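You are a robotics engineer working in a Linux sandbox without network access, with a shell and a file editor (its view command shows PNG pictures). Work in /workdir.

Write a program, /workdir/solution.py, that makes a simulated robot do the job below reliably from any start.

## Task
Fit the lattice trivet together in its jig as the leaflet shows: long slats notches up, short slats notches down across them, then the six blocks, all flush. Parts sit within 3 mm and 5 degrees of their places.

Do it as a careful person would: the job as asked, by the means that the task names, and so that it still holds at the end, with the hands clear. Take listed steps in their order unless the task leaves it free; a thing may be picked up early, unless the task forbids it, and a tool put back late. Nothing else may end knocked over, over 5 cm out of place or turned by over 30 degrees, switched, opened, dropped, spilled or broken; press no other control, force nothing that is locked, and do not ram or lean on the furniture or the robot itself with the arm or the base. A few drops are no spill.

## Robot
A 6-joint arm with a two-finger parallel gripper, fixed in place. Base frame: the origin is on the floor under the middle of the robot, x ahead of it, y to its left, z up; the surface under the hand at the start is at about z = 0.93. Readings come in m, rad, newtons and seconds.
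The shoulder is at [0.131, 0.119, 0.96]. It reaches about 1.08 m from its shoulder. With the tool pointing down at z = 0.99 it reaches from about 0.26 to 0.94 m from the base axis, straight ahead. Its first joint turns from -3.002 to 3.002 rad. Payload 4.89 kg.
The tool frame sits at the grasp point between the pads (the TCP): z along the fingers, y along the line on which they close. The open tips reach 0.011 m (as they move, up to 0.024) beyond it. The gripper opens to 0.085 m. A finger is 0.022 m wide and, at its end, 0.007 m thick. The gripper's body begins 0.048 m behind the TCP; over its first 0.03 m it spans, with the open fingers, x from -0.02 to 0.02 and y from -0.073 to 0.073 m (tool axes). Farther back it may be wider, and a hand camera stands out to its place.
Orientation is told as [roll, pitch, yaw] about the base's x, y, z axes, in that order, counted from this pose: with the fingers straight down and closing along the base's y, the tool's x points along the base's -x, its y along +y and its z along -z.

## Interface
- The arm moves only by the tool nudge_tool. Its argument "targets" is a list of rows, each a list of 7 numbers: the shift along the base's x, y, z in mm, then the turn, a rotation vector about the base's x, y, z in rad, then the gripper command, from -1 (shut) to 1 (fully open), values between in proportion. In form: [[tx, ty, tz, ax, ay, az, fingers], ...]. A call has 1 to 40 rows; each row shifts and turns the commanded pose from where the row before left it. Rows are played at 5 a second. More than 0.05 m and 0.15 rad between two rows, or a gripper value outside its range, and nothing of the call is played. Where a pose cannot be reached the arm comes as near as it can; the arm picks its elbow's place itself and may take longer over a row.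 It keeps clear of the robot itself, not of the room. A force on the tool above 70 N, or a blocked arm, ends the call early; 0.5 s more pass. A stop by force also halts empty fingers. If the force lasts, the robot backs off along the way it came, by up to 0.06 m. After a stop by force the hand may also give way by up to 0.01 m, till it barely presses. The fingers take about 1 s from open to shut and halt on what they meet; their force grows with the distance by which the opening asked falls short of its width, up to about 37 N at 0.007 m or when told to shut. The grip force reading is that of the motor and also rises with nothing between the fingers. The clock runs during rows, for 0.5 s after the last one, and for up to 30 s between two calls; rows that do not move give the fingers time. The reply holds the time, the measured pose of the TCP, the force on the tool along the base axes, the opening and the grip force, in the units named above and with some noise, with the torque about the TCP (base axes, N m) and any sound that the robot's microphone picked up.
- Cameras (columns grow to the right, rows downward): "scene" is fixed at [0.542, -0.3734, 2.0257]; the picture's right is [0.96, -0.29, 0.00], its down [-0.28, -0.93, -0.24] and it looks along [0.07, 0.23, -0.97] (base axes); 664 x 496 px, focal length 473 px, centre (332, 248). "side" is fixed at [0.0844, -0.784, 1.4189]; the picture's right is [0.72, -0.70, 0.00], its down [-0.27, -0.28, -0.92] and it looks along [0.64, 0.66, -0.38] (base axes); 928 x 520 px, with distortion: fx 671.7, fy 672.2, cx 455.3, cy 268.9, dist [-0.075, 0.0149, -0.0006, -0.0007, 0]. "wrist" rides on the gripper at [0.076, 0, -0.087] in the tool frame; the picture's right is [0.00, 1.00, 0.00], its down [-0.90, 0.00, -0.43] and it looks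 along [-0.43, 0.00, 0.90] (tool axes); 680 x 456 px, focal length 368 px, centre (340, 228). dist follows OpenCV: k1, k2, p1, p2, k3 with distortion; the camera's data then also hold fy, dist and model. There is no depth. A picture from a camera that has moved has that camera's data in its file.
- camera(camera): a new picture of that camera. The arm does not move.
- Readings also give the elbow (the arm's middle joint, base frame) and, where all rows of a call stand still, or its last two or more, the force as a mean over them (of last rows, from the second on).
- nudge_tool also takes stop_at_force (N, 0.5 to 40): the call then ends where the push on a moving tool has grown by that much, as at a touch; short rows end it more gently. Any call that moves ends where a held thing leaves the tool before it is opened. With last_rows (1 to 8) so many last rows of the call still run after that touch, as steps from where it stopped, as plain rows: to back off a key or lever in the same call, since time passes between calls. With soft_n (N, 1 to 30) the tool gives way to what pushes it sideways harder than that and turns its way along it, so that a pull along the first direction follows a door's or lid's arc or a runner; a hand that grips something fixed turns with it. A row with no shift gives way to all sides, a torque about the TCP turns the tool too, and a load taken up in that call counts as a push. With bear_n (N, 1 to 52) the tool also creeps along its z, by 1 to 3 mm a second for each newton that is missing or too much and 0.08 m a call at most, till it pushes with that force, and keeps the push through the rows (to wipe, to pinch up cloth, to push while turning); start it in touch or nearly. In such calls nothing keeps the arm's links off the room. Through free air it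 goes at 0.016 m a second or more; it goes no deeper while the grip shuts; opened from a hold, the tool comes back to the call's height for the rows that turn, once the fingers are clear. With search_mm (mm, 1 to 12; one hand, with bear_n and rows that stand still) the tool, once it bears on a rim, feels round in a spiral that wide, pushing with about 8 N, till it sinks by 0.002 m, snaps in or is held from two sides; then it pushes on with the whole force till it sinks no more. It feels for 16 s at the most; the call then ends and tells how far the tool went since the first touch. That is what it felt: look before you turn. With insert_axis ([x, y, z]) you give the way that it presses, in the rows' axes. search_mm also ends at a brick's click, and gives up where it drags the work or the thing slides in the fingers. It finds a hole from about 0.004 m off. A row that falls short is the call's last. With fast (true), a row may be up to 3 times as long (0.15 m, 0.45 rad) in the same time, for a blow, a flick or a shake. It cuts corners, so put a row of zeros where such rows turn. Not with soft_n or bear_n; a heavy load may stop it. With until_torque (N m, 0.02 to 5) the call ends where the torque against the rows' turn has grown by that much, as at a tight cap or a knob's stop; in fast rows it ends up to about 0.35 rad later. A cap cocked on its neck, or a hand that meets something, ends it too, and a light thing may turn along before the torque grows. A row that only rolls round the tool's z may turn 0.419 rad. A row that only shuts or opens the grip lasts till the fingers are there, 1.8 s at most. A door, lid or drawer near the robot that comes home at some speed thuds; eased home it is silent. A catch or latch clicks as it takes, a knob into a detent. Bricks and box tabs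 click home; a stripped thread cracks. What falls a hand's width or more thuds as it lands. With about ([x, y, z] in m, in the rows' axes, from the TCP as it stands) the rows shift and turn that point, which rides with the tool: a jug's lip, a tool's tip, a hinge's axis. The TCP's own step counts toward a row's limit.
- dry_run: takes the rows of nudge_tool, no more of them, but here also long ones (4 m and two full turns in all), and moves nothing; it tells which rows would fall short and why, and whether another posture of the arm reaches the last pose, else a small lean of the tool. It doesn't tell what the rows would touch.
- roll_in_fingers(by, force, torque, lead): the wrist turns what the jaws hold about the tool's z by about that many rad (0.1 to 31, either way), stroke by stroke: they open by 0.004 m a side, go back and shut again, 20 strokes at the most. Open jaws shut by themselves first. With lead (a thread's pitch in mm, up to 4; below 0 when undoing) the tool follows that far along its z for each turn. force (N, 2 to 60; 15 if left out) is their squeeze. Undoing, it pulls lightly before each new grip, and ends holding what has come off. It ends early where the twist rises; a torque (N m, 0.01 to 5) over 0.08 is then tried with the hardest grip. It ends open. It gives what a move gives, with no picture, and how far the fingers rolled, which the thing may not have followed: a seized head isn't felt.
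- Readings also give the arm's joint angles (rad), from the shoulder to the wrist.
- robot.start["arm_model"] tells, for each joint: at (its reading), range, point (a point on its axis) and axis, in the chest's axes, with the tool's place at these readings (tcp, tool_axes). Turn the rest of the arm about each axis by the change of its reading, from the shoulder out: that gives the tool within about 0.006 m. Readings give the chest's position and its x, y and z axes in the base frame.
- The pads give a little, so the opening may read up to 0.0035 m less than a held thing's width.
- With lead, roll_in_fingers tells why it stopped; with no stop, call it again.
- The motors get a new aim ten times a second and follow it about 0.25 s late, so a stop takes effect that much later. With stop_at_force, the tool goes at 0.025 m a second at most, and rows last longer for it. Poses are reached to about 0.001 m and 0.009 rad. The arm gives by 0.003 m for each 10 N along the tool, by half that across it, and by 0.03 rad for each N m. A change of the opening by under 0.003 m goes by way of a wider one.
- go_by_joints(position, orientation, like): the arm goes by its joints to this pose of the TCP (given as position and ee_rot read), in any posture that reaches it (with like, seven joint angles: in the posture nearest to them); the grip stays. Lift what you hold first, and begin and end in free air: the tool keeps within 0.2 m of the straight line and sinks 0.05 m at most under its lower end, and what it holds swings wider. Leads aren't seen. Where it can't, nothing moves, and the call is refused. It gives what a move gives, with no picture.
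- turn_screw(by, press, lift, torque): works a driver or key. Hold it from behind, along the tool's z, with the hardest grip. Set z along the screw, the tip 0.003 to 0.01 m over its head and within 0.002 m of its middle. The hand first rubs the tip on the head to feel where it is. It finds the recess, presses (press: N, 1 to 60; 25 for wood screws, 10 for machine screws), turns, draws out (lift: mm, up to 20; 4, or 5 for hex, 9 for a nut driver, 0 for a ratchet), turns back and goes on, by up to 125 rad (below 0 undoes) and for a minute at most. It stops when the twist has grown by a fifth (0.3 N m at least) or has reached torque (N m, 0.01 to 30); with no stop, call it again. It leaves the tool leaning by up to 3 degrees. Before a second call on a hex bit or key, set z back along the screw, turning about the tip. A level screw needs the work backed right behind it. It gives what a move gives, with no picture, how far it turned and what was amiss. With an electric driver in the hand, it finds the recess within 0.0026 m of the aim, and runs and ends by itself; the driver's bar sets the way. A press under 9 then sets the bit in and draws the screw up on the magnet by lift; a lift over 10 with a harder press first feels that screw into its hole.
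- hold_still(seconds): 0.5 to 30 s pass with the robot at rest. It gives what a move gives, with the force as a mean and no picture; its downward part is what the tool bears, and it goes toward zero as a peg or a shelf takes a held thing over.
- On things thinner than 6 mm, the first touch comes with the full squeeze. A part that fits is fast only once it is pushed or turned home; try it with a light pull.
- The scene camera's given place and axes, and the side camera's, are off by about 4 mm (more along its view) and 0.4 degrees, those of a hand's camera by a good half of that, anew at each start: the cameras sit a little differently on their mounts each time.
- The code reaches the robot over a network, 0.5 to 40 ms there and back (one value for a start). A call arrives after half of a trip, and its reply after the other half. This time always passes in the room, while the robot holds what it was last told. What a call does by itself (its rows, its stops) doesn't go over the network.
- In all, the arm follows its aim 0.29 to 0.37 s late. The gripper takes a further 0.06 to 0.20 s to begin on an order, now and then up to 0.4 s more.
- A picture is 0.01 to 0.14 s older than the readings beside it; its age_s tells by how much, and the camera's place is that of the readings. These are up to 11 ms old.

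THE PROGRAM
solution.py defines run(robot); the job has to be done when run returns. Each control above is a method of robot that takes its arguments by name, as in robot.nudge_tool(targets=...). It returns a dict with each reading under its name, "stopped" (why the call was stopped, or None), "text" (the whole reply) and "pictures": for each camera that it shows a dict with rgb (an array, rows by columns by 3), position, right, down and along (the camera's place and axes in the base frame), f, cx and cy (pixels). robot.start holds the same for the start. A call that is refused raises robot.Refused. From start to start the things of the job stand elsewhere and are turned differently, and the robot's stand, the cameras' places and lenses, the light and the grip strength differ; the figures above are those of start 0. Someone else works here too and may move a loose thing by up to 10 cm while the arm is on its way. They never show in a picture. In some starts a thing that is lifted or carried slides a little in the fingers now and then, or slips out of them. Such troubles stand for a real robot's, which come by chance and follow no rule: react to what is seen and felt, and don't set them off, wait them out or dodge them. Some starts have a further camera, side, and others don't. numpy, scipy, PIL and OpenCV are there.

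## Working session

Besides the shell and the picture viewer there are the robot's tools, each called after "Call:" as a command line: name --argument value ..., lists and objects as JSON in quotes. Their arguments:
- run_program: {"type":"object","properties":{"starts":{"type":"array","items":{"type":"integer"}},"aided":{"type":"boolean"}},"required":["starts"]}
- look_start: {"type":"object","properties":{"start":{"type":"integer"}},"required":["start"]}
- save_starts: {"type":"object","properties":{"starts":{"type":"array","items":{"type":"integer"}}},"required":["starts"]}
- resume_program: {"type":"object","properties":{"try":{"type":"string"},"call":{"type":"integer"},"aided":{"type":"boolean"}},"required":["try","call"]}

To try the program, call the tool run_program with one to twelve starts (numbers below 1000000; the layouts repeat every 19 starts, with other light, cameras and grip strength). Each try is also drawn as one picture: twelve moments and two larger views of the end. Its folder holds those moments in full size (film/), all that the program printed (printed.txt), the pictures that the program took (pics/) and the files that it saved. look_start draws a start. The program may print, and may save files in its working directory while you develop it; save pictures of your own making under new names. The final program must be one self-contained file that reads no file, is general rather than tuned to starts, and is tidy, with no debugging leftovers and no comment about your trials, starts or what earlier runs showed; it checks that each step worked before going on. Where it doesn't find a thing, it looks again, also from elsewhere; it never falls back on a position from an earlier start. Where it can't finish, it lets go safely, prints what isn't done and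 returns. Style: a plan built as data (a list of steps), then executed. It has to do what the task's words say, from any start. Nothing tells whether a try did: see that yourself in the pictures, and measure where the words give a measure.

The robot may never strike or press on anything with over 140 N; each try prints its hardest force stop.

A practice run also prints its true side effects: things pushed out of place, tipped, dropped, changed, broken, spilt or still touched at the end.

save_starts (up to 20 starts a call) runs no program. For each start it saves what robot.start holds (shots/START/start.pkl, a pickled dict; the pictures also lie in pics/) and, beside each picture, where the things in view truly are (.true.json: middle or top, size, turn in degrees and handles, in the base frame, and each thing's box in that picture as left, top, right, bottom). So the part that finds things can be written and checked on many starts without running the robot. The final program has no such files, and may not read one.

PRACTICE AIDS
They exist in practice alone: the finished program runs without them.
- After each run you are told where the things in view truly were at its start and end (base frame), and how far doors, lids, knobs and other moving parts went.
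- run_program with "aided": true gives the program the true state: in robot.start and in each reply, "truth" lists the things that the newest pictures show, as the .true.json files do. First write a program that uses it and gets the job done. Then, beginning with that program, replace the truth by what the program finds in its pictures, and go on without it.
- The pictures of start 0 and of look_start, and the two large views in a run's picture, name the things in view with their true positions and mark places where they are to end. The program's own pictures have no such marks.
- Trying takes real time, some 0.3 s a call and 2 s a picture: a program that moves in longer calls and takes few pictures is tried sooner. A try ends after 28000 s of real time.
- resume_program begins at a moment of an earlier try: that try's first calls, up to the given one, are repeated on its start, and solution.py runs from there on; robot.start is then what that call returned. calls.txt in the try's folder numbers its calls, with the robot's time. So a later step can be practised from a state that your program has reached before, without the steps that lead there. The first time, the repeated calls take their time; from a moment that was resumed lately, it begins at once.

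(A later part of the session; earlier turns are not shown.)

```bash
cd /workdir; sed -n 150,400p truth_all.txt; mkdir -p view; python3 -c "
import cv2,numpy as np
for k,rng in enumerate([range(0,6),range(6,12),range(12,19)]):
    ims=[cv2.imread(f'shots/{s}/pics/000_scene.png') for s in rng]
    while len(ims)%3: ims.append(np.zeros_like(ims[0]))
    cv2.imwrite(f'view/scene{k}.png',np.vstack([np.hstack(ims[i:i+3]) for i in range(0,len(ims),3)]))
"
```

```text
   padauk inlay block   [0.584, -0.369, 0.951] -144.0 0 [0.941, 0.961] 
   padauk inlay block   [0.788, -0.327, 0.951] 177.0 0 [0.941, 0.961] 
   walnut inlay block   [0.502, 0.068, 0.94] 90.0 0 [0.93, 0.95] 
   walnut inlay block   [0.612, -0.276, 0.951] -169.0 0 [0.941, 0.961] 
== 9 [0.3175, 0.2232, 1.2801] ['scene', 'wrist', 'side'] [('scene', (496, 664), 515), ('wrist', (456, 680), 368), ('side', (520, 928), 672)] [ 0.3161 -0.1608  1.9486]
   trivet jig           [0.78, 0.03, 0.957] -90.0 0 [0.941, 0.973] [0.236, 0.196, 0.032]
   long walnut slat     [0.568, 0.16, 0.946] 114.0 7 [0.93, 0.961] 
   long maple slat      [0.79, 0.24, 0.951] 0.0 0 [0.941, 0.961] 
   long maple slat      [0.658, 0.361, 0.951] 3.0 0 [0.941, 0.961] 
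   long walnut slat     [0.79, 0.285, 0.951] 0.0 0 [0.941, 0.961] 
   short walnut slat    [0.746, -0.214, 0.951] 31.0 0 [0.941, 0.961] 
   short maple slat     [0.8, -0.13, 0.951] 0.0 0 [0.941, 0.961] 
   short maple slat     [0.59, -0.208, 0.948] -120.0 10 [0.93, 0.965] 
   short maple slat     [0.689, -0.364, 0.946] 161.0 12 [0.93, 0.963] 
   short walnut slat    [0.869, -0.356, 0.948] 36.0 6 [0.93, 0.966] 
   padauk inlay block   [0.654, 0.183, 0.951] 135.0 0 [0.941, 0.961] 
   padauk inlay block   [0.764, 0.18, 0.951] -1.0 0 [0.941, 0.961] 
   padauk inlay block   [0.553, 0.011, 0.94] -117.0 0 [0.93, 0.95] 
   padauk inlay block   [0.646, -0.079, 0.951] 79.0 0 [0.941, 0.961] 
   walnut inlay block   [0.627, 0.006, 0.951] -137.0 0 [0.941, 0.961] 
   walnut inlay block   [0.89, -0.236, 0.951] 159.0 0 [0.941, 0.961] 
== 10 [0.5024, -0.2491, 1.1992] ['scene', 'wrist', 'side'] [('scene', (496, 664), 619), ('wrist', (456, 680), 368), ('side', (520, 928), 672)] [ 0.3582 -0.012   2.0227]
   trivet jig           [0.83, 0.08, 0.957] -90.0 0 [0.941, 0.973] [0.236, 0.196, 0.032]
   long walnut slat     [0.84, 0.245, 0.951] 0.0 0 [0.941, 0.961] 
   long maple slat      [0.793, 0.28, 0.951] 174.0 0 [0.941, 0.961] 
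   long maple slat      [0.843, 0.469, 0.948] 154.0 9 [0.93, 0.966] 
   long walnut slat     [0.892, 0.324, 0.951] 175.0 0 [0.941, 0.961] 
   short walnut slat    [0.929, -0.226, 0.951] 162.0 0 [0.941, 0.961] 
   short maple slat     [0.608, 0.057, 0.94] -71.0 0 [0.93, 0.95] 
   short maple slat     [0.909, -0.136, 0.951] -14.0 0 [0.941, 0.961] 
   short maple slat     [0.899, -0.341, 0.94] 155.0 0 [0.93, 0.95] 
   short walnut slat    [0.759, -0.259, 0.951] 12.0 0 [0.941, 0.961] 
   padauk inlay block   [0.648, 0.341, 0.945] 81.0 38 [0.929, 0.962] 
   padauk inlay block   [0.614, 0.291, 0.94] -132.0 0 [0.93, 0.95] 
   padauk inlay block   [0.635, 0.243, 0.943] -25.0 90 [0.93, 0.957] 
   padauk inlay block   [0.699, -0.006, 0.951] 145.0 0 [0.941, 0.961] 
   walnut inlay block   [0.686, 0.105, 0.951] 175.0 0 [0.941, 0.961] 
   walnut inlay block   [0.602, -0.132, 0.94] 149.0 0 [0.93, 0.95] 
== 11 [0.5121, 0.0996, 1.2212] ['scene', 'wrist', 'side'] [('scene', (496, 664), 518), ('wrist', (456, 680), 368), ('side', (520, 928), 657)] [ 0.5803 -0.2995  2.0373]
   trivet jig           [0.901, 0.037, 0.957] -87.0 0 [0.941, 0.973] [0.236, 0.196, 0.032]
   long walnut slat     [0.84, 0.195, 0.951] 0.0 0 [0.941, 0.961] 
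   long maple slat      [0.84, 0.24, 0.951] 0.0 0 [0.941, 0.961] 
   long maple slat      [0.837, 0.356, 0.951] 21.0 0 [0.941, 0.961] 
   long walnut slat     [0.84, 0.285, 0.951] 0.0 0 [0.941, 0.961] 
   short walnut slat    [0.64, -0.233, 0.936] 92.0 90 [0.93, 0.942] 
   short maple slat     [0.85, -0.13, 0.951] 0.0 0 [0.941, 0.961] 
   short maple slat     [0.85, -0.22, 0.951] 0.0 0 [0.941, 0.961] 
   short maple slat     [0.869, -0.396, 0.946] -111.0 4 [0.93, 0.962] 
   short walnut slat    [0.775, -0.275, 0.951] 9.0 0 [0.941, 0.961] 
   padauk inlay block   [0.707, 0.253, 0.951] 106.0 0 [0.941, 0.961] 
   padauk inlay block   [0.611, 0.214, 0.94] -143.0 0 [0.93, 0.95] 
   padauk inlay block   [0.628, 0.077, 0.94] 165.0 0 [0.93, 0.95] 
   padauk inlay block   [0.626, -0.077, 0.94] -133.0 0 [0.93, 0.95] 
   walnut inlay block   [0.637, 0.262, 0.943] 66.0 90 [0.93, 0.957] 
   walnut inlay block   [0.614, 0.001, 0.94] -94.0 0 [0.93, 0.95] 
== 12 [0.4647, 0.0961, 1.281] ['scene', 'wrist', 'side'] [('scene', (496, 664), 455), ('wrist', (456, 680), 368), ('side', (520, 928), 672)] [0.4066 0.1821 2.0323]
   trivet jig           [0.78, 0.03, 0.957] -90.0 0 [0.941, 0.973] [0.236, 0.196, 0.032]
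   long walnut slat     [0.79, 0.195, 0.951] 0.0 0 [0.941, 0.961] 
   long maple slat      [0.638, 0.045, 0.951] 80.0 0 [0.941, 0.961] 
   long maple slat      [0.581, 0.374, 0.949] 12.0 5 [0.93, 0.967] 
   long walnut slat     [0.841, 0.301, 0.951] 50.0 0 [0.941, 0.961] 
   short walnut slat    [0.758, -0.167, 0.951] -178.0 0 [0.941, 0.961] 
   short maple slat     [0.557, -0.193, 0.946] 140.0 4 [0.93, 0.962] 
   short maple slat     [0.729, -0.382, 0.946] -148.0 7 [0.93, 0.962] 
   short maple slat     [0.8, -0.31, 0.951] 0.0 0 [0.941, 0.961] 
   short walnut slat    [0.8, -0.265, 0.951] 0.0 0 [0.941, 0.961] 
   padauk inlay block   [0.592, 0.221, 0.945] 154.0 28 [0.929, 0.96] 
   padauk inlay block   [0.566, 0.118, 0.94] 25.0 0 [0.93, 0.95] 
   padauk inlay block   [0.666, -0.278, 0.951] -96.0 0 [0.941, 0.961] 
   padauk inlay block   [0.779, -0.21, 0.951] -76.0 0 [0.941, 0.961] 
   walnut inlay block   [0.547, 0.275, 0.94] -63.0 0 [0.93, 0.95] 
   walnut inlay block   [0.724, -0.118, 0.951] -161.0 0 [0.941, 0.961] 
== 13 [0.4877, -0.2764, 1.2046] ['scene', 'wrist', 'side'] [('scene', (496, 664), 623), ('wrist', (456, 680), 368), ('side', (520, 928), 672)] [0.8686 0.0047 2.0387]
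   trivet jig           [0.754, 0.029, 0.957] -17.0 0 [0.941, 0.973] [0.236, 0.196, 0.032]
   long walnut slat     [0.74, 0.195, 0.951] 0.0 0 [0.941, 0.961] 
   long maple slat      [0.74, 0.24, 0.951] 0.0 0 [0.941, 0.961] 
   long maple slat      [0.786, 0.386, 0.951] -25.0 0 [0.941, 0.961] 
   long walnut slat     [0.771, 0.285, 0.951] -1.0 0 [0.941, 0.961] 
   short walnut slat    [0.543, 0.06, 0.947] 104.0 16 [0.93, 0.963] 
   short maple slat     [0.75, -0.13, 0.951] 0.0 0 [0.941, 0.961] 
   short maple slat     [0.802, -0.38, 0.94] 165.0 0 [0.93, 0.95] 
   short maple slat     [0.75, -0.31, 0.951] 0.0 0 [0.941, 0.961] 
   short walnut slat    [0.75, -0.265, 0.951] 0.0 0 [0.941, 0.961] 
   padauk inlay block   [0.61, 0.263, 0.951] -178.0 0 [0.941, 0.961] 
   padauk inlay block   [0.541, 0.185, 0.94] 91.0 0 [0.93, 0.95] 
   padauk inlay block   [0.744, -0.197, 0.951] 77.0 0 [0.941, 0.961] 
   padauk inlay block   [0.547, -0.22, 0.946] 41.0 24 [0.929, 0.963] 
   walnut inlay block   [0.563, 0.25, 0.951] 127.0 0 [0.941, 0.961] 
   walnut inlay block   [0.521, -0.099, 0.94] 17.0 0 [0.93, 0.95] 
== 14 [0.5192, -0.1832, 1.2215] ['scene', 'wrist', 'side'] [('scene', (496, 664), 574), ('wrist', (456, 680), 368), ('side', (520, 928), 615)] [ 0.4203 -0.0822  2.0953]
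   trivet jig           [0.78, -0.02, 0.957] -90.0 0 [0.941, 0.973] [0.236, 0.196, 0.032]
   long walnut slat     [0.79, 0.145, 0.951] 0.0 0 [0.941, 0.961] 
   long maple slat      [0.79, 0.19, 0.951] 0.0 0 [0.941, 0.961] 
   long maple slat      [0.808, 0.37, 0.936] -176.0 90 [0.93, 0.942] 
   long walnut slat     [0.79, 0.235, 0.951] 0.0 0 [0.941, 0.961] 
   short walnut slat    [0.8, -0.225, 0.951] 0.0 0 [0.941, 0.961] 
   short maple slat     [0.8, -0.18, 0.951] 0.0 0 [0.941, 0.961] 
   short maple slat     [0.8, -0.27, 0.951] 0.0 0 [0.941, 0.961] 
   short maple slat     [0.775, -0.451, 0.946] -113.0 4 [0.93, 0.962] 
   short walnut slat    [0.854, -0.376, 0.951] 94.0 0 [0.941, 0.961] 
   padauk inlay block   [0.632, 0.048, 0.951] -88.0 0 [0.941, 0.961] 
   padauk inlay block   [0.584, 0.159, 0.94] 127.0 0 [0.93, 0.95] 
   padauk inlay block   [0.576, -0.098, 0.94] 80.0 0 [0.93, 0.95] 
   padauk inlay block   [0.708, -0.402, 0.947] 42.0 26 [0.929, 0.964] 
   walnut inlay block   [0.576, 0.103, 0.94] 172.0 0 [0.93, 0.95] 
   walnut inlay block   [0.633, -0.378, 0.951] 7.0 0 [0.941, 0.961] 
== 15 [0.4188, 0.2217, 1.2374] ['scene', 'wrist', 'side'] [('scene', (496, 664), 495), ('wrist', (456, 680), 368), ('side', (520, 928), 645)] [0.558  0.1235 2.0322]
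   trivet jig           [0.83, -0.02, 0.957] -90.0 0 [0.941, 0.973] [0.236, 0.196, 0.032]
   long walnut slat     [0.84, 0.145, 0.951] 0.0 0 [0.941, 0.961] 
   long maple slat      [0.84, 0.19, 0.951] 0.0 0 [0.941, 0.961] 
   long maple slat      [0.799, 0.372, 0.94] -4.0 0 [0.93, 0.95] 
   long walnut slat     [0.733, 0.24, 0.951] -177.0 0 [0.941, 0.961] 
   short walnut slat    [0.801, -0.415, 0.946] 159.0 8 [0.93, 0.962] 
   short maple slat     [0.782, -0.169, 0.951] 9.0 0 [0.941, 0.961] 
   short maple slat     [0.604, -0.245, 0.94] 104.0 0 [0.93, 0.95] 
   short maple slat     [0.85, -0.36, 0.951] 0.0 0 [0.941, 0.961] 
   short walnut slat    [0.769, -0.303, 0.951] 16.0 0 [0.941, 0.961] 
   padauk inlay block   [0.672, 0.085, 0.951] -87.0 0 [0.941, 0.961] 
   padauk inlay block   [0.636, 0.191, 0.94] 96.0 0 [0.93, 0.95] 
   padauk inlay block   [0.623, 0.042, 0.94] -12.0 0 [0.93, 0.95] 
   padauk inlay block   [0.635, -0.105, 0.943] 69.0 90 [0.93, 0.957] 
   walnut inlay block   [0.604, 0.141, 0.94] 43.0 0 [0.93, 0.95] 
   walnut inlay block   [0.906, -0.285, 0.951] -118.0 0 [0.941, 0.961] 
== 16 [0.356, -0.3802, 1.1861] ['scene', 'wrist', 'side'] [('scene', (496, 664), 577), ('wrist', (456, 680), 368), ('side', (520, 928), 672)] [0.5773 0.0164 2.072 ]
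   trivet jig           [0.83, -0.02, 0.957] -90.0 0 [0.941, 0.973] [0.236, 0.196, 0.032]
   long walnut slat     [0.913, 0.132, 0.951] 176.0 0 [0.941, 0.961] 
   long maple slat      [0.84, 0.19, 0.951] 0.0 0 [0.941, 0.961] 
   long maple slat      [0.799, 0.358, 0.949] -25.0 12 [0.93, 0.969] 
   long walnut slat     [0.723, 0.244, 0.951] 3.0 0 [0.941, 0.961] 
   short walnut slat    [0.618, -0.167, 0.947] 27.0 5 [0.93, 0.964] 
   short maple slat     [0.623, -0.048, 0.947] 134.0 7 [0.93, 0.964] 
   short maple slat     [0.85, -0.27, 0.951] 0.0 0 [0.941, 0.961] 
   short maple slat     [0.85, -0.36, 0.951] 0.0 0 [0.941, 0.961] 
   short walnut slat    [0.85, -0.315, 0.951] 0.0 0 [0.941, 0.961] 
   padauk inlay block   [0.626, 0.062, 0.94] 108.0 0 [0.93, 0.95] 
   padauk inlay block   [0.639, 0.116, 0.943] -79.0 90 [0.93, 0.957] 
   padauk inlay block   [0.853, -0.416, 0.94] 84.0 0 [0.93, 0.95] 
   padauk inlay block   [0.645, -0.307, 0.94] -4.0 0 [0.93, 0.95] 
   walnut inlay block   [0.894, 0.241, 0.951] -87.0 0 [0.941, 0.961] 
   walnut inlay block   [0.882, -0.208, 0.951] 38.0 0 [0.941, 0.961] 
== 17 [0.4141, -0.1956, 1.2929] ['scene', 'wrist', 'side'] [('scene', (496, 664), 411), ('wrist', (456, 680), 368), ('side', (520, 928), 672)] [ 0.4102 -0.2071  2.0019]
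   trivet jig           [0.73, 0.03, 0.957] -90.0 0 [0.941, 0.973] [0.236, 0.196, 0.032]
   long walnut slat     [0.6, 0.056, 0.951] 84.0 0 [0.941, 0.961] 
   long maple slat      [0.78, 0.229, 0.951] 3.0 0 [0.941, 0.961] 
   long maple slat      [0.677, 0.409, 0.94] 0.0 0 [0.93, 0.95] 
   long walnut slat     [0.74, 0.285, 0.951] 0.0 0 [0.941, 0.961] 
   short walnut slat    [0.75, -0.175, 0.951] 0.0 0 [0.941, 0.961] 
   short maple slat     [0.832, -0.271, 0.951] -178.0 0 [0.941, 0.961] 
   short maple slat     [0.57, -0.16, 0.951] 81.0 0 [0.941, 0.961] 
   short maple slat     [0.75, -0.31, 0.951] 0.0 0 [0.941, 0.961] 
   short walnut slat    [0.584, -0.344, 0.95] -32.0 13 [0.93, 0.971] 
   padauk inlay block   [0.72, 0.178, 0.951] 108.0 0 [0.941, 0.961] 
   padauk inlay block   [0.566, 0.188, 0.951] -45.0 0 [0.941, 0.961] 
   padauk inlay block   [0.514, -0.227, 0.94] 61.0 0 [0.93, 0.95] 
   padauk inlay block   [0.718, -0.258, 0.951] -40.0 0 [0.941, 0.961] 
   walnut inlay block   [0.53, -0.007, 0.94] -143.0 0 [0.93, 0.95] 
   walnut inlay block   [0.714, -0.393, 0.94] -25.0 0 [0.93, 0.95] 
== 18 [0.361, -0.3079, 1.2077] ['scene', 'wrist', 'side'] [('scene', (496, 664), 449), ('wrist', (456, 680), 368), ('side', (520, 928), 672)] [0.5649 0.2457 2.0302]
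   trivet jig           [0.88, -0.02, 0.957] -90.0 0 [0.941, 0.973] [0.236, 0.196, 0.032]
   long walnut slat     [0.89, 0.145, 0.951] 0.0 0 [0.941, 0.961] 
   long maple slat      [0.89, 0.19, 0.951] 0.0 0 [0.941, 0.961] 
   long maple slat      [0.791, 0.366, 0.949] 122.0 6 [0.93, 0.969] 
   long walnut slat     [0.89, 0.235, 0.951] 0.0 0 [0.941, 0.961] 
   short walnut slat    [0.663, -0.147, 0.94] 117.0 0 [0.93, 0.95] 
   short maple slat     [0.857, -0.228, 0.951] -170.0 0 [0.941, 0.961] 
   short maple slat     [0.987, -0.284, 0.951] 170.0 0 [0.941, 0.961] 
   short maple slat     [0.842, -0.181, 0.951] -179.0 0 [0.941, 0.961] 
   short walnut slat    [0.869, -0.403, 0.936] 179.0 90 [0.93, 0.942] 
   padauk inlay block   [0.696, 0.12, 0.946] -59.0 25 [0.929, 0.963] 
   padauk inlay block   [0.679, 0.235, 0.94] -168.0 0 [0.93, 0.95] 
   padauk inlay block   [0.754, 0.025, 0.951] 176.0 0 [0.941, 0.961] 
   padauk inlay block   [0.793, -0.325, 0.951] 135.0 0 [0.941, 0.961] 
   walnut inlay block   [0.662, -0.01, 0.94] 16.0 0 [0.93, 0.95] 
   walnut inlay block   [0.738, -0.367, 0.951] -76.0 0 [0.941, 0.961] 
```

View /workdir/view/scene0.png

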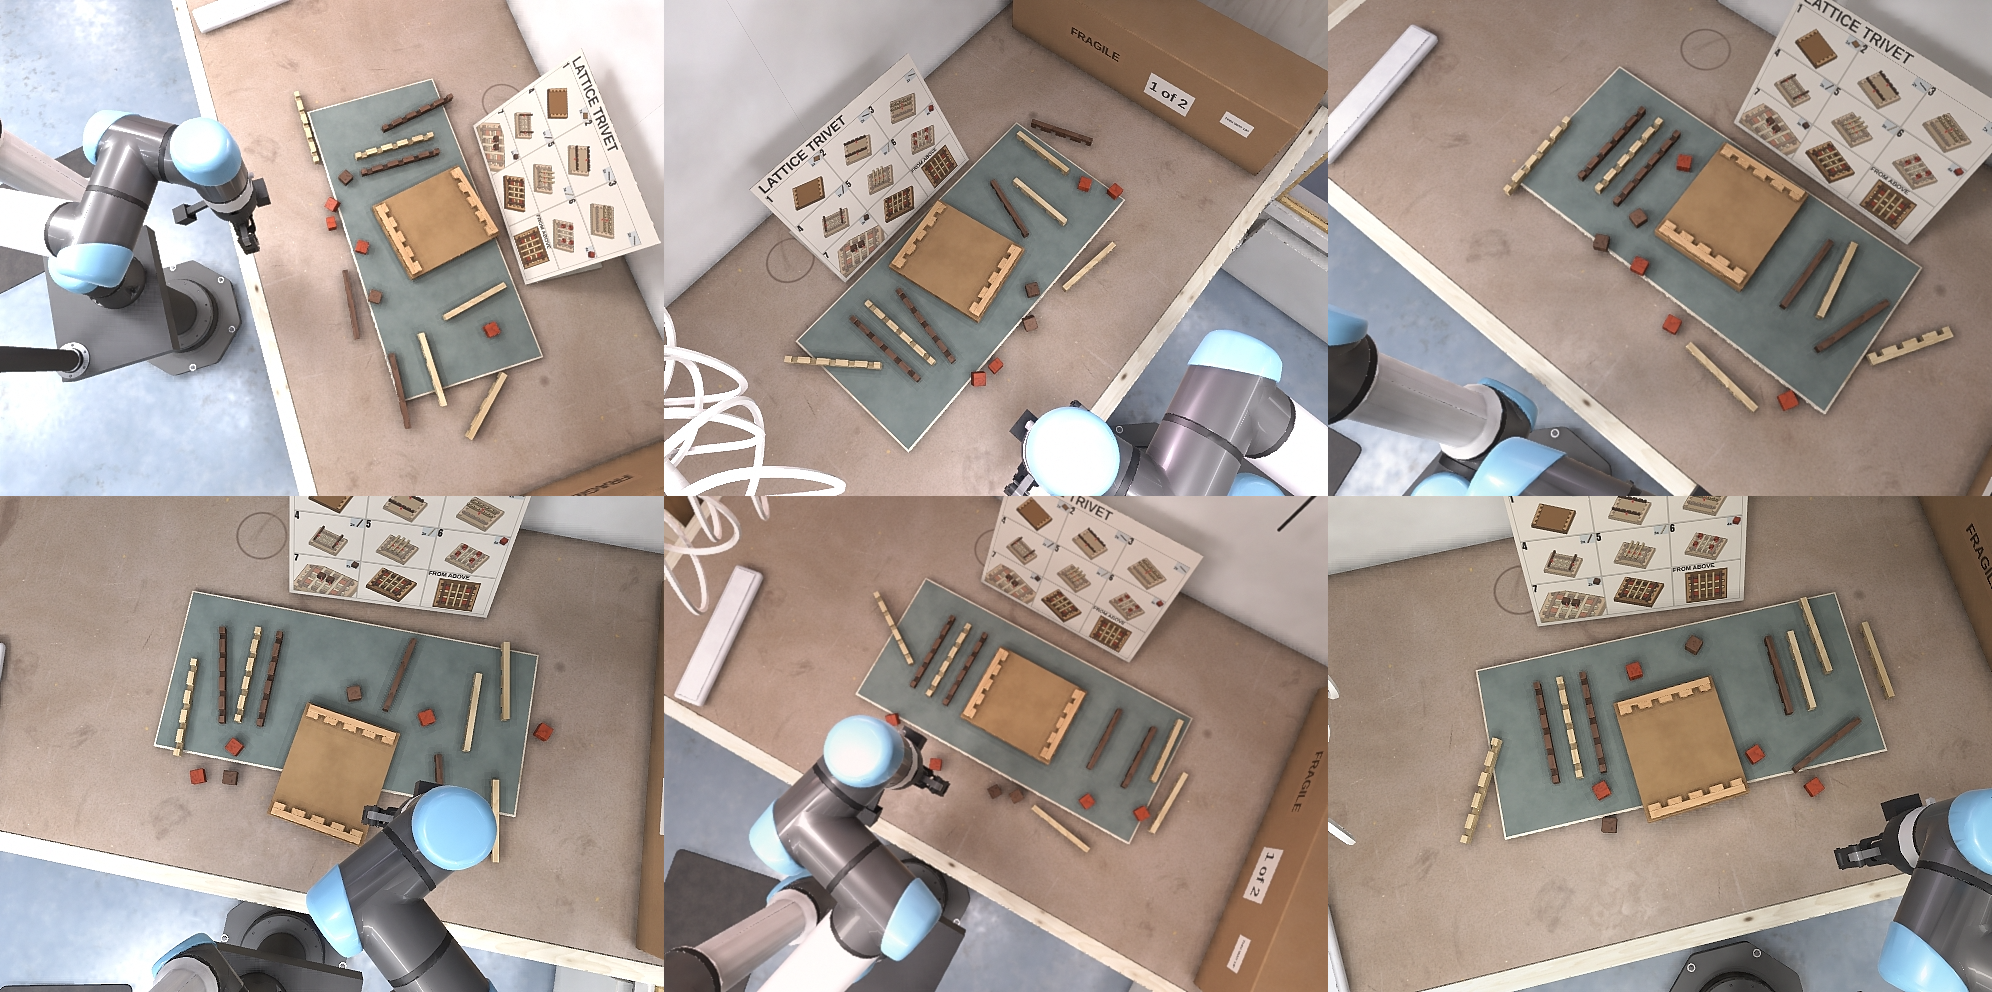

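View /workdir/view/scene1.png

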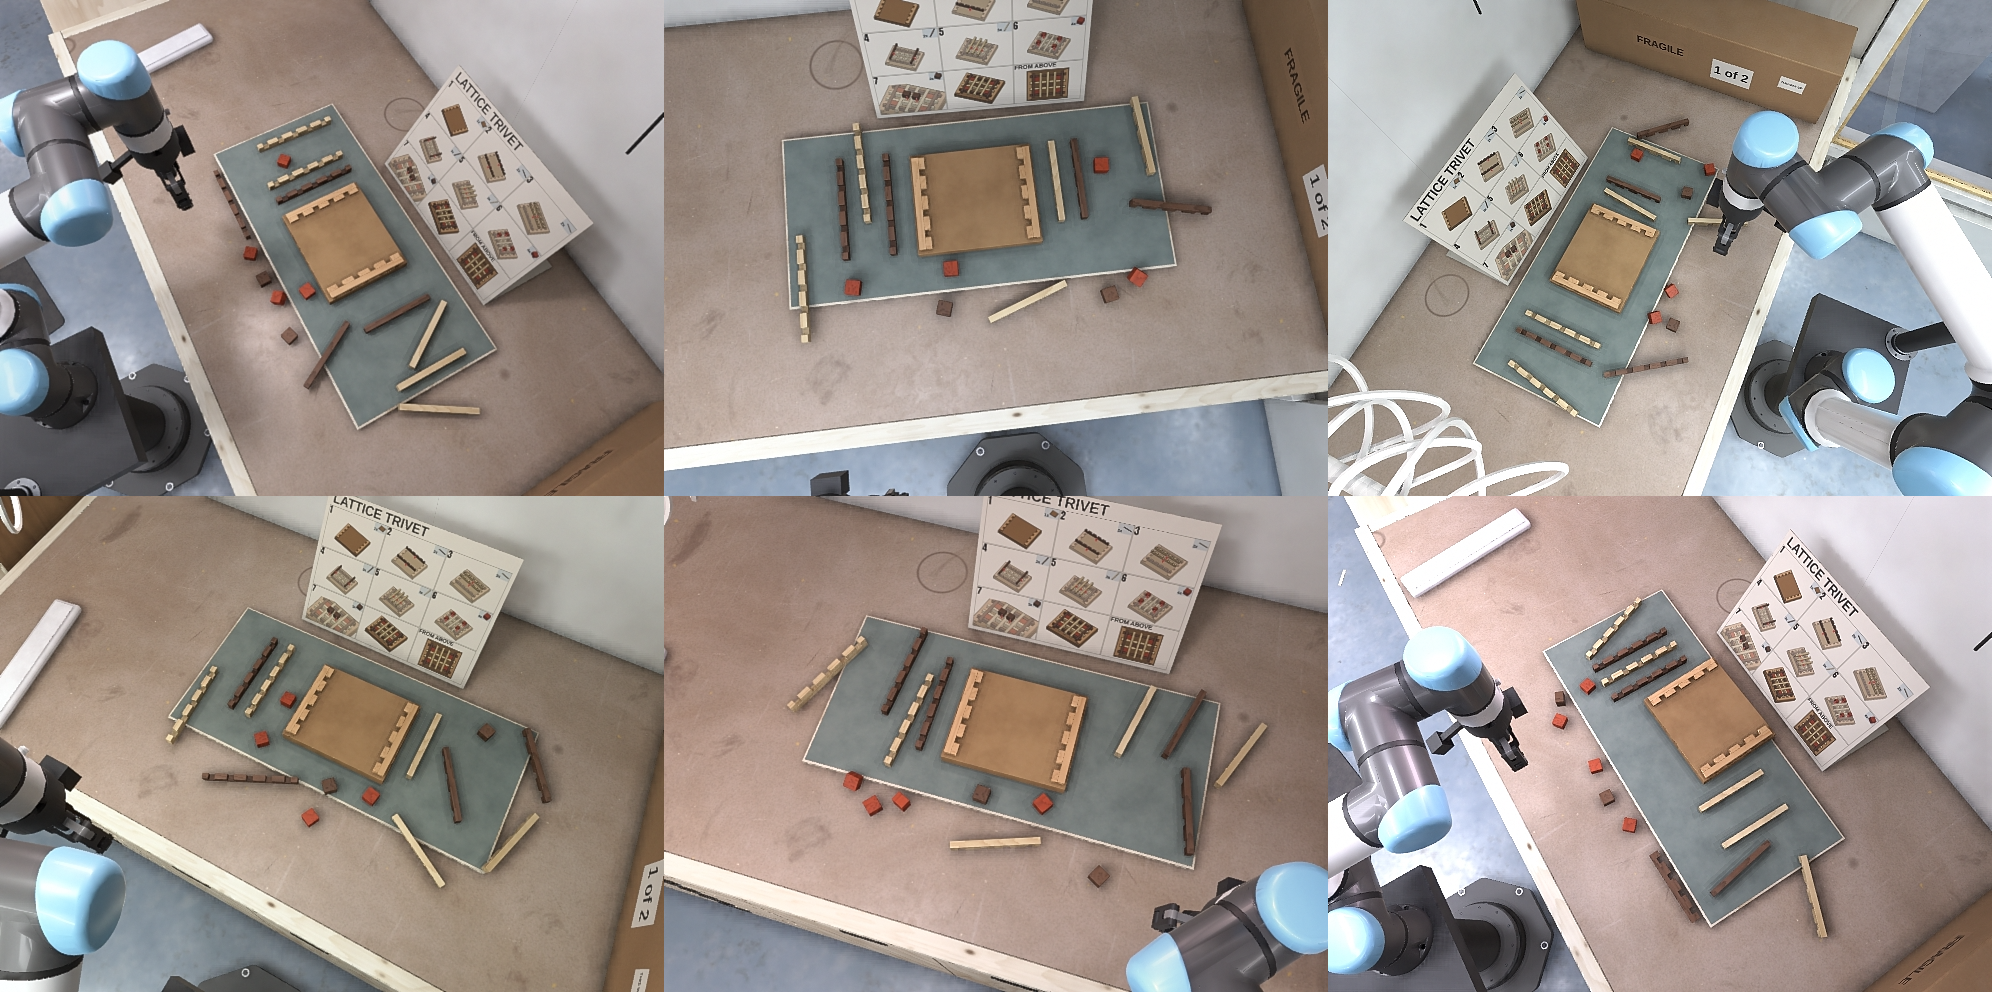

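```bash
cd /workdir; cat > solution.py <<'EOF'
import numpy as np
from scipy.spatial.transform import Rotation as Rot
R0=np.diag([-1.,1,-1])
def pose(r):
    return np.array(r['position']), Rot.from_euler('xyz',r['ee_rot'])
def run(robot):
    st={'r':robot.start}
    def go(p,rpy,g=1):
        p0,q0=pose(st['r'])
        d=np.array(p)-p0; w=(Rot.from_euler('xyz',rpy)*q0.inv()).as_rotvec()
        n=int(max(np.linalg.norm(d)/0.045,np.linalg.norm(w)/0.14))+1
        rows=[list(d*1000/n)+list(w/n)+[g] for i in range(n)]+[[0]*6+[g]]*2
        r=robot.nudge_tool(targets=[[float(x) for x in row] for row in rows]); st['r']=r
        print(r['text'], list(r['pictures']))
        return r
    def cam():
        r=robot.camera(camera='wrist'); print(r['text']); print({k:v for k,v in r['pictures']['wrist'].items() if k!='rgb'})
    go([0.75,-0.05,1.2],[0,-0.5,0]); cam()
    go([0.88,-0.05,1.15],[0,-0.5,0]); cam()
    go([0.87,-0.16,1.07],[0,-0.5,0]); cam()
    go([0.87,0.04,1.07],[0,-0.5,0]); cam()
    go([0.87,-0.16,1.13],[0,-0.5,0]); cam()
    go([0.73,-0.07,1.15],[0,0,0]); cam()
    go([0.77,-0.07,1.08],[0,0.44,0]); cam()
    go([0.75,0.02,1.03],[0,0,0]); cam()
    go([0.73,-0.15,1.03],[0,0,-1.57]); cam()
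    go([0.73,-0.15,1.15],[0,0,0]); cam()
    go([0.78,0.14,1.08],[0,0,0]); cam()
    go([0.74,0.14,1.03],[0,0,1.57]); cam()
    go([0.74,0.0,1.15],[0,0,0]);
    go([0.74,-0.3,1.03],[0,0,-1.57]); cam()
    go([0.55,-0.12,1.03],[0,0,0]); cam()
EOF
```

```text
(no output)
```

Call:
run_program --starts '[4]' --aided true

```text
start 4: the program ran to its end; ended at 40 s after 29 calls; force stops 0; side effects: none; picture: runs/003_start4/film.png
truly, at the start (base frame, m): trivet jig middle [0.73, -0.07, 0.957], turned -90.0 degrees; long walnut slat middle [0.74, 0.095, 0.951], turned 0.0 degrees; long maple slat middle [0.74, 0.14, 0.951], turned 0.0 degrees; long maple slat middle [0.744, 0.297, 0.951], turned -124.0 degrees; long walnut slat middle [0.74, 0.185, 0.951], turned 0.0 degrees; short walnut slat middle [0.75, -0.275, 0.951], turned 0.0 degrees; short maple slat middle [0.516, -0.282, 0.94], turned 80.0 degrees; short maple slat middle [0.69, -0.475, 0.94], turned 177.0 degrees; short maple slat middle [0.795, -0.415, 0.951], turned -178.0 degrees; short walnut slat middle [0.75, -0.365, 0.951], turned 0.0 degrees; padauk inlay block middle [0.506, 0.045, 0.94], turned 112.0 degrees; padauk inlay block middle [0.549, 0.186, 0.947], turned 125.0 degrees; padauk inlay block middle [0.636, -0.429, 0.951], turned 147.0 degrees; padauk inlay block middle [0.6, -0.306, 0.951], turned 155.0 degrees; walnut inlay block middle [0.517, -0.108, 0.94], turned 57.0 degrees; walnut inlay block middle [0.532, -0.158, 0.94], turned -34.0 degrees
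truly, at the end (base frame, m): trivet jig middle [0.73, -0.07, 0.957], turned -90.0 degrees; long walnut slat middle [0.74, 0.095, 0.951], turned 0.0 degrees; long maple slat middle [0.74, 0.14, 0.951], turned 0.0 degrees; long maple slat middle [0.744, 0.297, 0.951], turned -124.0 degrees; long walnut slat middle [0.74, 0.185, 0.951], turned 0.0 degrees; short walnut slat middle [0.75, -0.275, 0.951], turned 0.0 degrees; short maple slat middle [0.516, -0.282, 0.94], turned 80.0 degrees; short maple slat middle [0.69, -0.475, 0.94], turned 177.0 degrees; short maple slat middle [0.795, -0.415, 0.951], turned -178.0 degrees; short walnut slat middle [0.75, -0.365, 0.951], turned 0.0 degrees; padauk inlay block middle [0.506, 0.045, 0.94], turned 112.0 degrees; padauk inlay block middle [0.549, 0.186, 0.947], turned 125.0 degrees; padauk inlay block middle [0.636, -0.429, 0.951], turned 147.0 degrees; padauk inlay block middle [0.6, -0.306, 0.951], turned 155.0 degrees; walnut inlay block middle [0.517, -0.108, 0.94], turned 57.0 degrees; walnut inlay block middle [0.532, -0.158, 0.94], turned -34.0 degrees
-0.4]
mean force: [0.29, -0.09, -0.16]
ft_torque: [0.01, -0.03, -0.02]
opening: 0.085
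grip_force: 0.1
joint angles: [0.005, 0.475, 0.0, 1.262, 1.737, 1.571, -1.566]
elbow: [0.2544, 0.0103, 1.3396]
joints allow a turn about the tool's z of: [4.538, -1.396]
chest position: [-0.0, 0.0001, 0.9599]
chest axes: [[1.0, 0.0, 0.0], [0.0, 1.0, 0.0], [0.0, 0.0, 1.0]] []
taken
{'position': array([0.7411, 0.0605, 1.1166]), 'right': array([-1.e+00,  5.e-04,  1.e-04]), 'down': array([5.000e-04, 9.029e-01, 4.299e-01]), 'along': array([ 1.000e-04,  4.299e-01, -9.029e-01]), 'f': 368.2, 'cx': 340.0, 'cy': 228.0, 'age_s': 0.045}
clock: 32.8
position: [0.7409, -0.0008, 1.15]
ee_rot: [-0.002, 0.0, 0.005]
contact_force: [0.4, 0.6, -0.9]
mean force: [-0.24, -0.21, 0.47]
ft_torque: [0.03, -0.02, 0.0]
opening: 0.085
grip_force: 0.1
joint angles: [-0.199, 0.433, 0.0, 1.021, 1.454, 1.573, -0.202]
elbow: [0.2348, -0.0263, 1.3428]
joints allow a turn about the tool's z of: [3.142, -2.793]
chest position: [-0.0, 0.0001, 0.9599]
chest axes: [[1.0, 0.0, 0.0], [0.0, 1.0, 0.0], [0.0, 0.0, 1.0]] []
clock: 36.3
position: [0.7393, -0.2984, 1.0312]
ee_rot: [0.009, -0.005, -1.573]
contact_force: [-0.3, -0.5, -0.5]
mean force: [0.08, -0.25, -0.3]
ft_torque: [-0.01, -0.01, 0.0]
opening: 0.085
grip_force: 0.0
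joint angles: [-0.595, 0.593, 0.0, 1.08, 1.682, 1.569, 0.977]
elbow: [0.2624, -0.129, 1.3143]
joints allow a turn about the tool's z of: [2.094, -4.014]
chest position: [-0.0, 0.0001, 0.9599]
chest axes: [[1.0, 0.0, 0.0], [0.0, 1.0, 0.0], [0.0, 0.0, 1.0]] []
taken
{'position': array([ 0.74  , -0.2237,  1.1167]), 'right': array([ 1.    , -0.0014,  0.0088]), 'down': array([-0.005 , -0.9005,  0.4347]), 'along': array([ 0.0073, -0.4347, -0.9005]), 'f': 368.2, 'cx': 340.0, 'cy': 228.0, 'age_s': 0.048}
clock: 39.8
position: [0.5496, -0.1245, 1.0288]
ee_rot: [-0.005, 0.002, 0.0]
contact_force: [-0.3, 0.1, -0.4]
mean force: [-0.22, 0.13, -0.44]
ft_torque: [0.02, -0.01, 0.01]
opening: 0.085
grip_force: 0.0
joint angles: [-0.515, 0.028, 0.0, 1.838, 1.868, 1.576, -0.515]
elbow: [0.0746, -0.0007, 1.3835]
joints allow a turn about the tool's z of: [3.491, -2.443]
chest position: [-0.0, 0.0001, 0.9599]
chest axes: [[1.0, 0.0, 0.0], [0.0, 1.0, 0.0], [0.0, 0.0, 1.0]] []
taken
{'position': array([ 0.4753, -0.1253,  1.1148]), 'right': array([-2.0e-04,  1.0e+00, -5.5e-03]), 'down': array([0.9029, 0.0026, 0.4299]), 'along': array([ 0.4299, -0.0049, -0.9028]), 'f': 368.2, 'cx': 340.0, 'cy': 228.0, 'age_s': 0.022}
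```

```bash
cd /workdir; ls runs/003_start4 runs/003_start4/pics; head -30 runs/003_start4/calls.txt | cut -c1-250; grep -E "^(position|ee_rot|clock)" runs/003_start4/printed.txt | paste - - -; python3 -c "
import cv2,numpy as np,glob
fs=sorted(glob.glob('runs/003_start4/pics/*wrist.png'))[1:]
print(fs)
ims=[cv2.imread(f) for f in fs]
cv2.imwrite('view/a.png',np.vstack([np.hstack(ims[0:2]),np.hstack(ims[2:4])]))
"
```

```text
runs/003_start4:
calls.txt
film
film.png
pics
printed.txt
solution.py

runs/003_start4/pics:
000_scene.json
000_scene.png
000_side.json
000_side.png
000_wrist.json
000_wrist.png
002_wrist.json
002_wrist.png
004_wrist.json
004_wrist.png
007_wrist.json
007_wrist.png
009_wrist.json
009_wrist.png
011_wrist.json
011_wrist.png
014_wrist.json
014_wrist.png
016_wrist.json
016_wrist.png
018_wrist.json
018_wrist.png
021_wrist.json
021_wrist.png
023_wrist.json
023_wrist.png
026_wrist.json
026_wrist.png
028_wrist.json
028_wrist.png
032_wrist.json
032_wrist.png
035_wrist.json
035_wrist.png
1 2.5 s nudge_tool
2 2.5 s camera
3 4.4 s nudge_tool
4 4.5 s camera
5 6.3 s nudge_tool
6 6.3 s camera
7 8.4 s nudge_tool
8 8.4 s camera
9 10.6 s nudge_tool
10 10.6 s camera
11 12.4 s nudge_tool
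12 12.4 s camera
13 14.3 s nudge_tool
14 14.3 s camera
15 16.3 s nudge_tool
16 16.3 s camera
17 19.8 s nudge_tool
18 19.8 s camera
19 23.3 s nudge_tool
20 23.3 s camera
21 25.8 s nudge_tool
22 25.8 s camera
23 29.3 s nudge_tool
24 29.3 s camera
25 32.8 s nudge_tool
26 36.3 s nudge_tool
27 36.3 s camera
28 39.8 s nudge_tool
29 39.8 s camera
clock: 2.5	position: [0.7462, -0.0533, 1.2009]	ee_rot: [0.0, -0.499, 0.002]
clock: 4.4	position: [0.8827, -0.0483, 1.149]	ee_rot: [0.0, -0.499, 0.002]
clock: 6.3	position: [0.8709, -0.1591, 1.0708]	ee_rot: [0.002, -0.499, -0.007]
clock: 8.4	position: [0.8713, 0.0413, 1.0659]	ee_rot: [0.0, -0.499, 0.002]
clock: 10.6	position: [0.8685, -0.1601, 1.133]	ee_rot: [0.002, -0.499, 0.0]
clock: 12.4	position: [0.728, -0.07, 1.1474]	ee_rot: [-0.003, -0.005, 0.002]
clock: 14.3	position: [0.771, -0.0702, 1.0811]	ee_rot: [0.0, 0.44, -0.006]
clock: 16.3	position: [0.7464, 0.0193, 1.0303]	ee_rot: [-0.004, 0.0, 0.007]
clock: 19.8	position: [0.7319, -0.1509, 1.0318]	ee_rot: [0.003, 0.005, -1.571]
clock: 23.3	position: [0.7323, -0.1476, 1.15]	ee_rot: [-0.005, 0.0, -0.002]
clock: 25.8	position: [0.7784, 0.1417, 1.0781]	ee_rot: [0.003, 0.0, -0.003]
clock: 29.3	position: [0.7399, 0.1374, 1.0309]	ee_rot: [0.0, 0.0, 1.571]
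clock: 32.8	position: [0.7409, -0.0008, 1.15]	ee_rot: [-0.002, 0.0, 0.005]
clock: 36.3	position: [0.7393, -0.2984, 1.0312]	ee_rot: [0.009, -0.005, -1.573]
clock: 39.8	position: [0.5496, -0.1245, 1.0288]	ee_rot: [-0.005, 0.002, 0.0]
['runs/003_start4/pics/002_wrist.png', 'runs/003_start4/pics/004_wrist.png', 'runs/003_start4/pics/007_wrist.png', 'runs/003_start4/pics/009_wrist.png', 'runs/003_start4/pics/011_wrist.png', 'runs/003_start4/pics/014_wrist.png', 'runs/003_start4/pics/016_wrist.png', 'runs/003_start4/pics/018_wrist.png', 'runs/003_start4/pics/021_wrist.png', 'runs/003_start4/pics/023_wrist.png', 'runs/003_start4/pics/026_wrist.png', 'runs/003_start4/pics/028_wrist.png', 'runs/003_start4/pics/032_wrist.png', 'runs/003_start4/pics/035_wrist.png']
```

View /workdir/view/a.png

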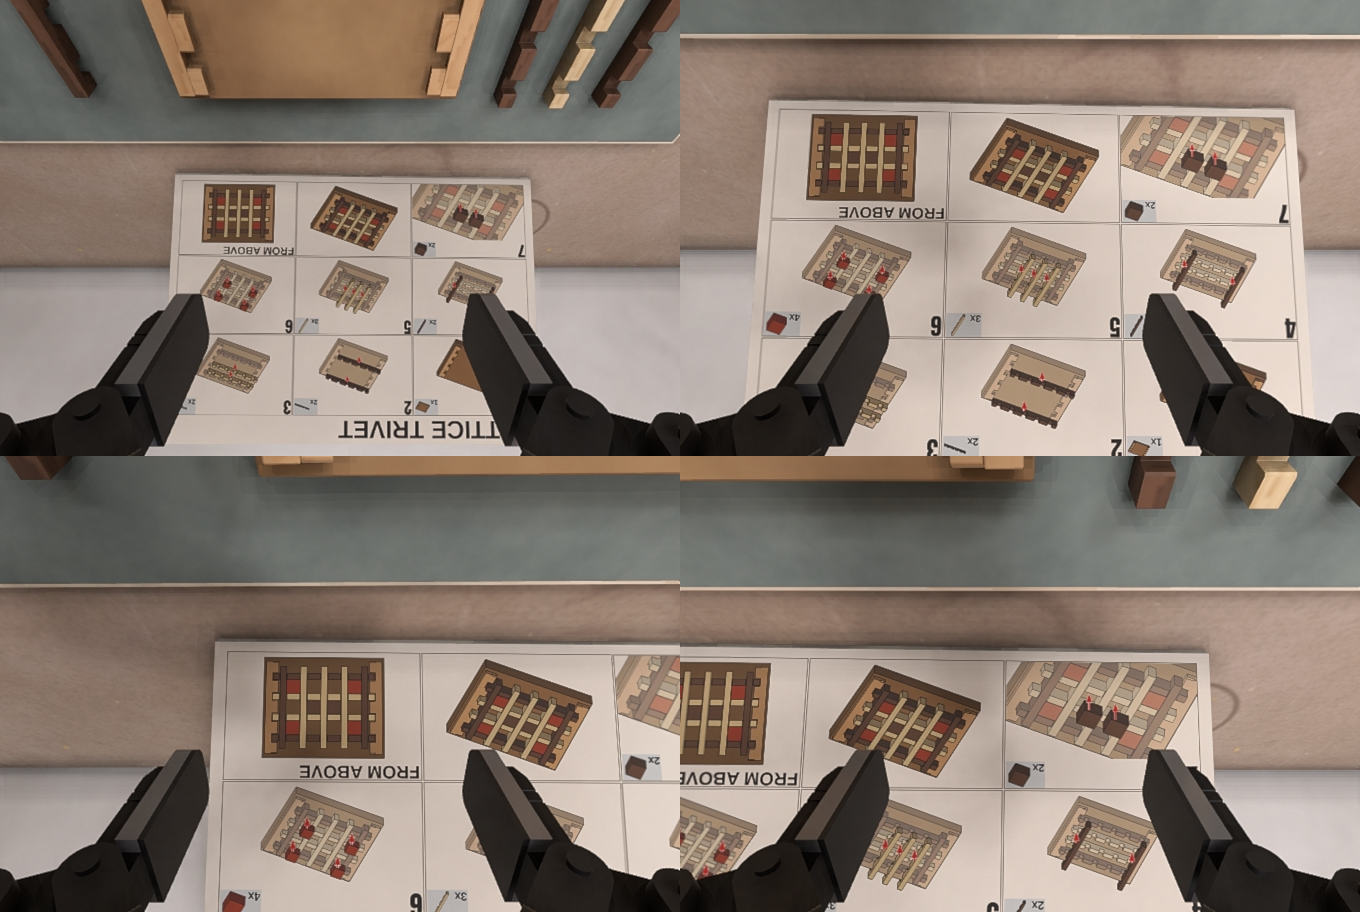

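```bash
cd /workdir; python3 -c "
import cv2,numpy as np,glob
P='runs/003_start4/pics/'
a=cv2.imread(P+'007_wrist.png')[190:315,250:400]
b=cv2.imread(P+'009_wrist.png')[195:320,330:530]
z=lambda im,k: cv2.resize(cv2.rotate(im,cv2.ROTATE_180),None,fx=k,fy=k,interpolation=cv2.INTER_CUBIC)
c=cv2.imread(P+'004_wrist.png')[100:456,70:630]
top=np.hstack([z(a,4),z(b,4)])
c=z(c,2.5)
cv2.imwrite('view/a.png',np.vstack([top,c]))
ims=[cv2.imread(P+f+'_wrist.png') for f in ['014','016','018','021']]
cv2.imwrite('view/b.png',np.vstack([np.hstack(ims[0:2]),np.hstack(ims[2:4])]))
ims=[cv2.imread(P+f+'_wrist.png') for f in ['026','028','032','035']]
cv2.imwrite('view/c.png',np.vstack([np.hstack(ims[0:2]),np.hstack(ims[2:4])]))
"
```

```text
(no output)
```

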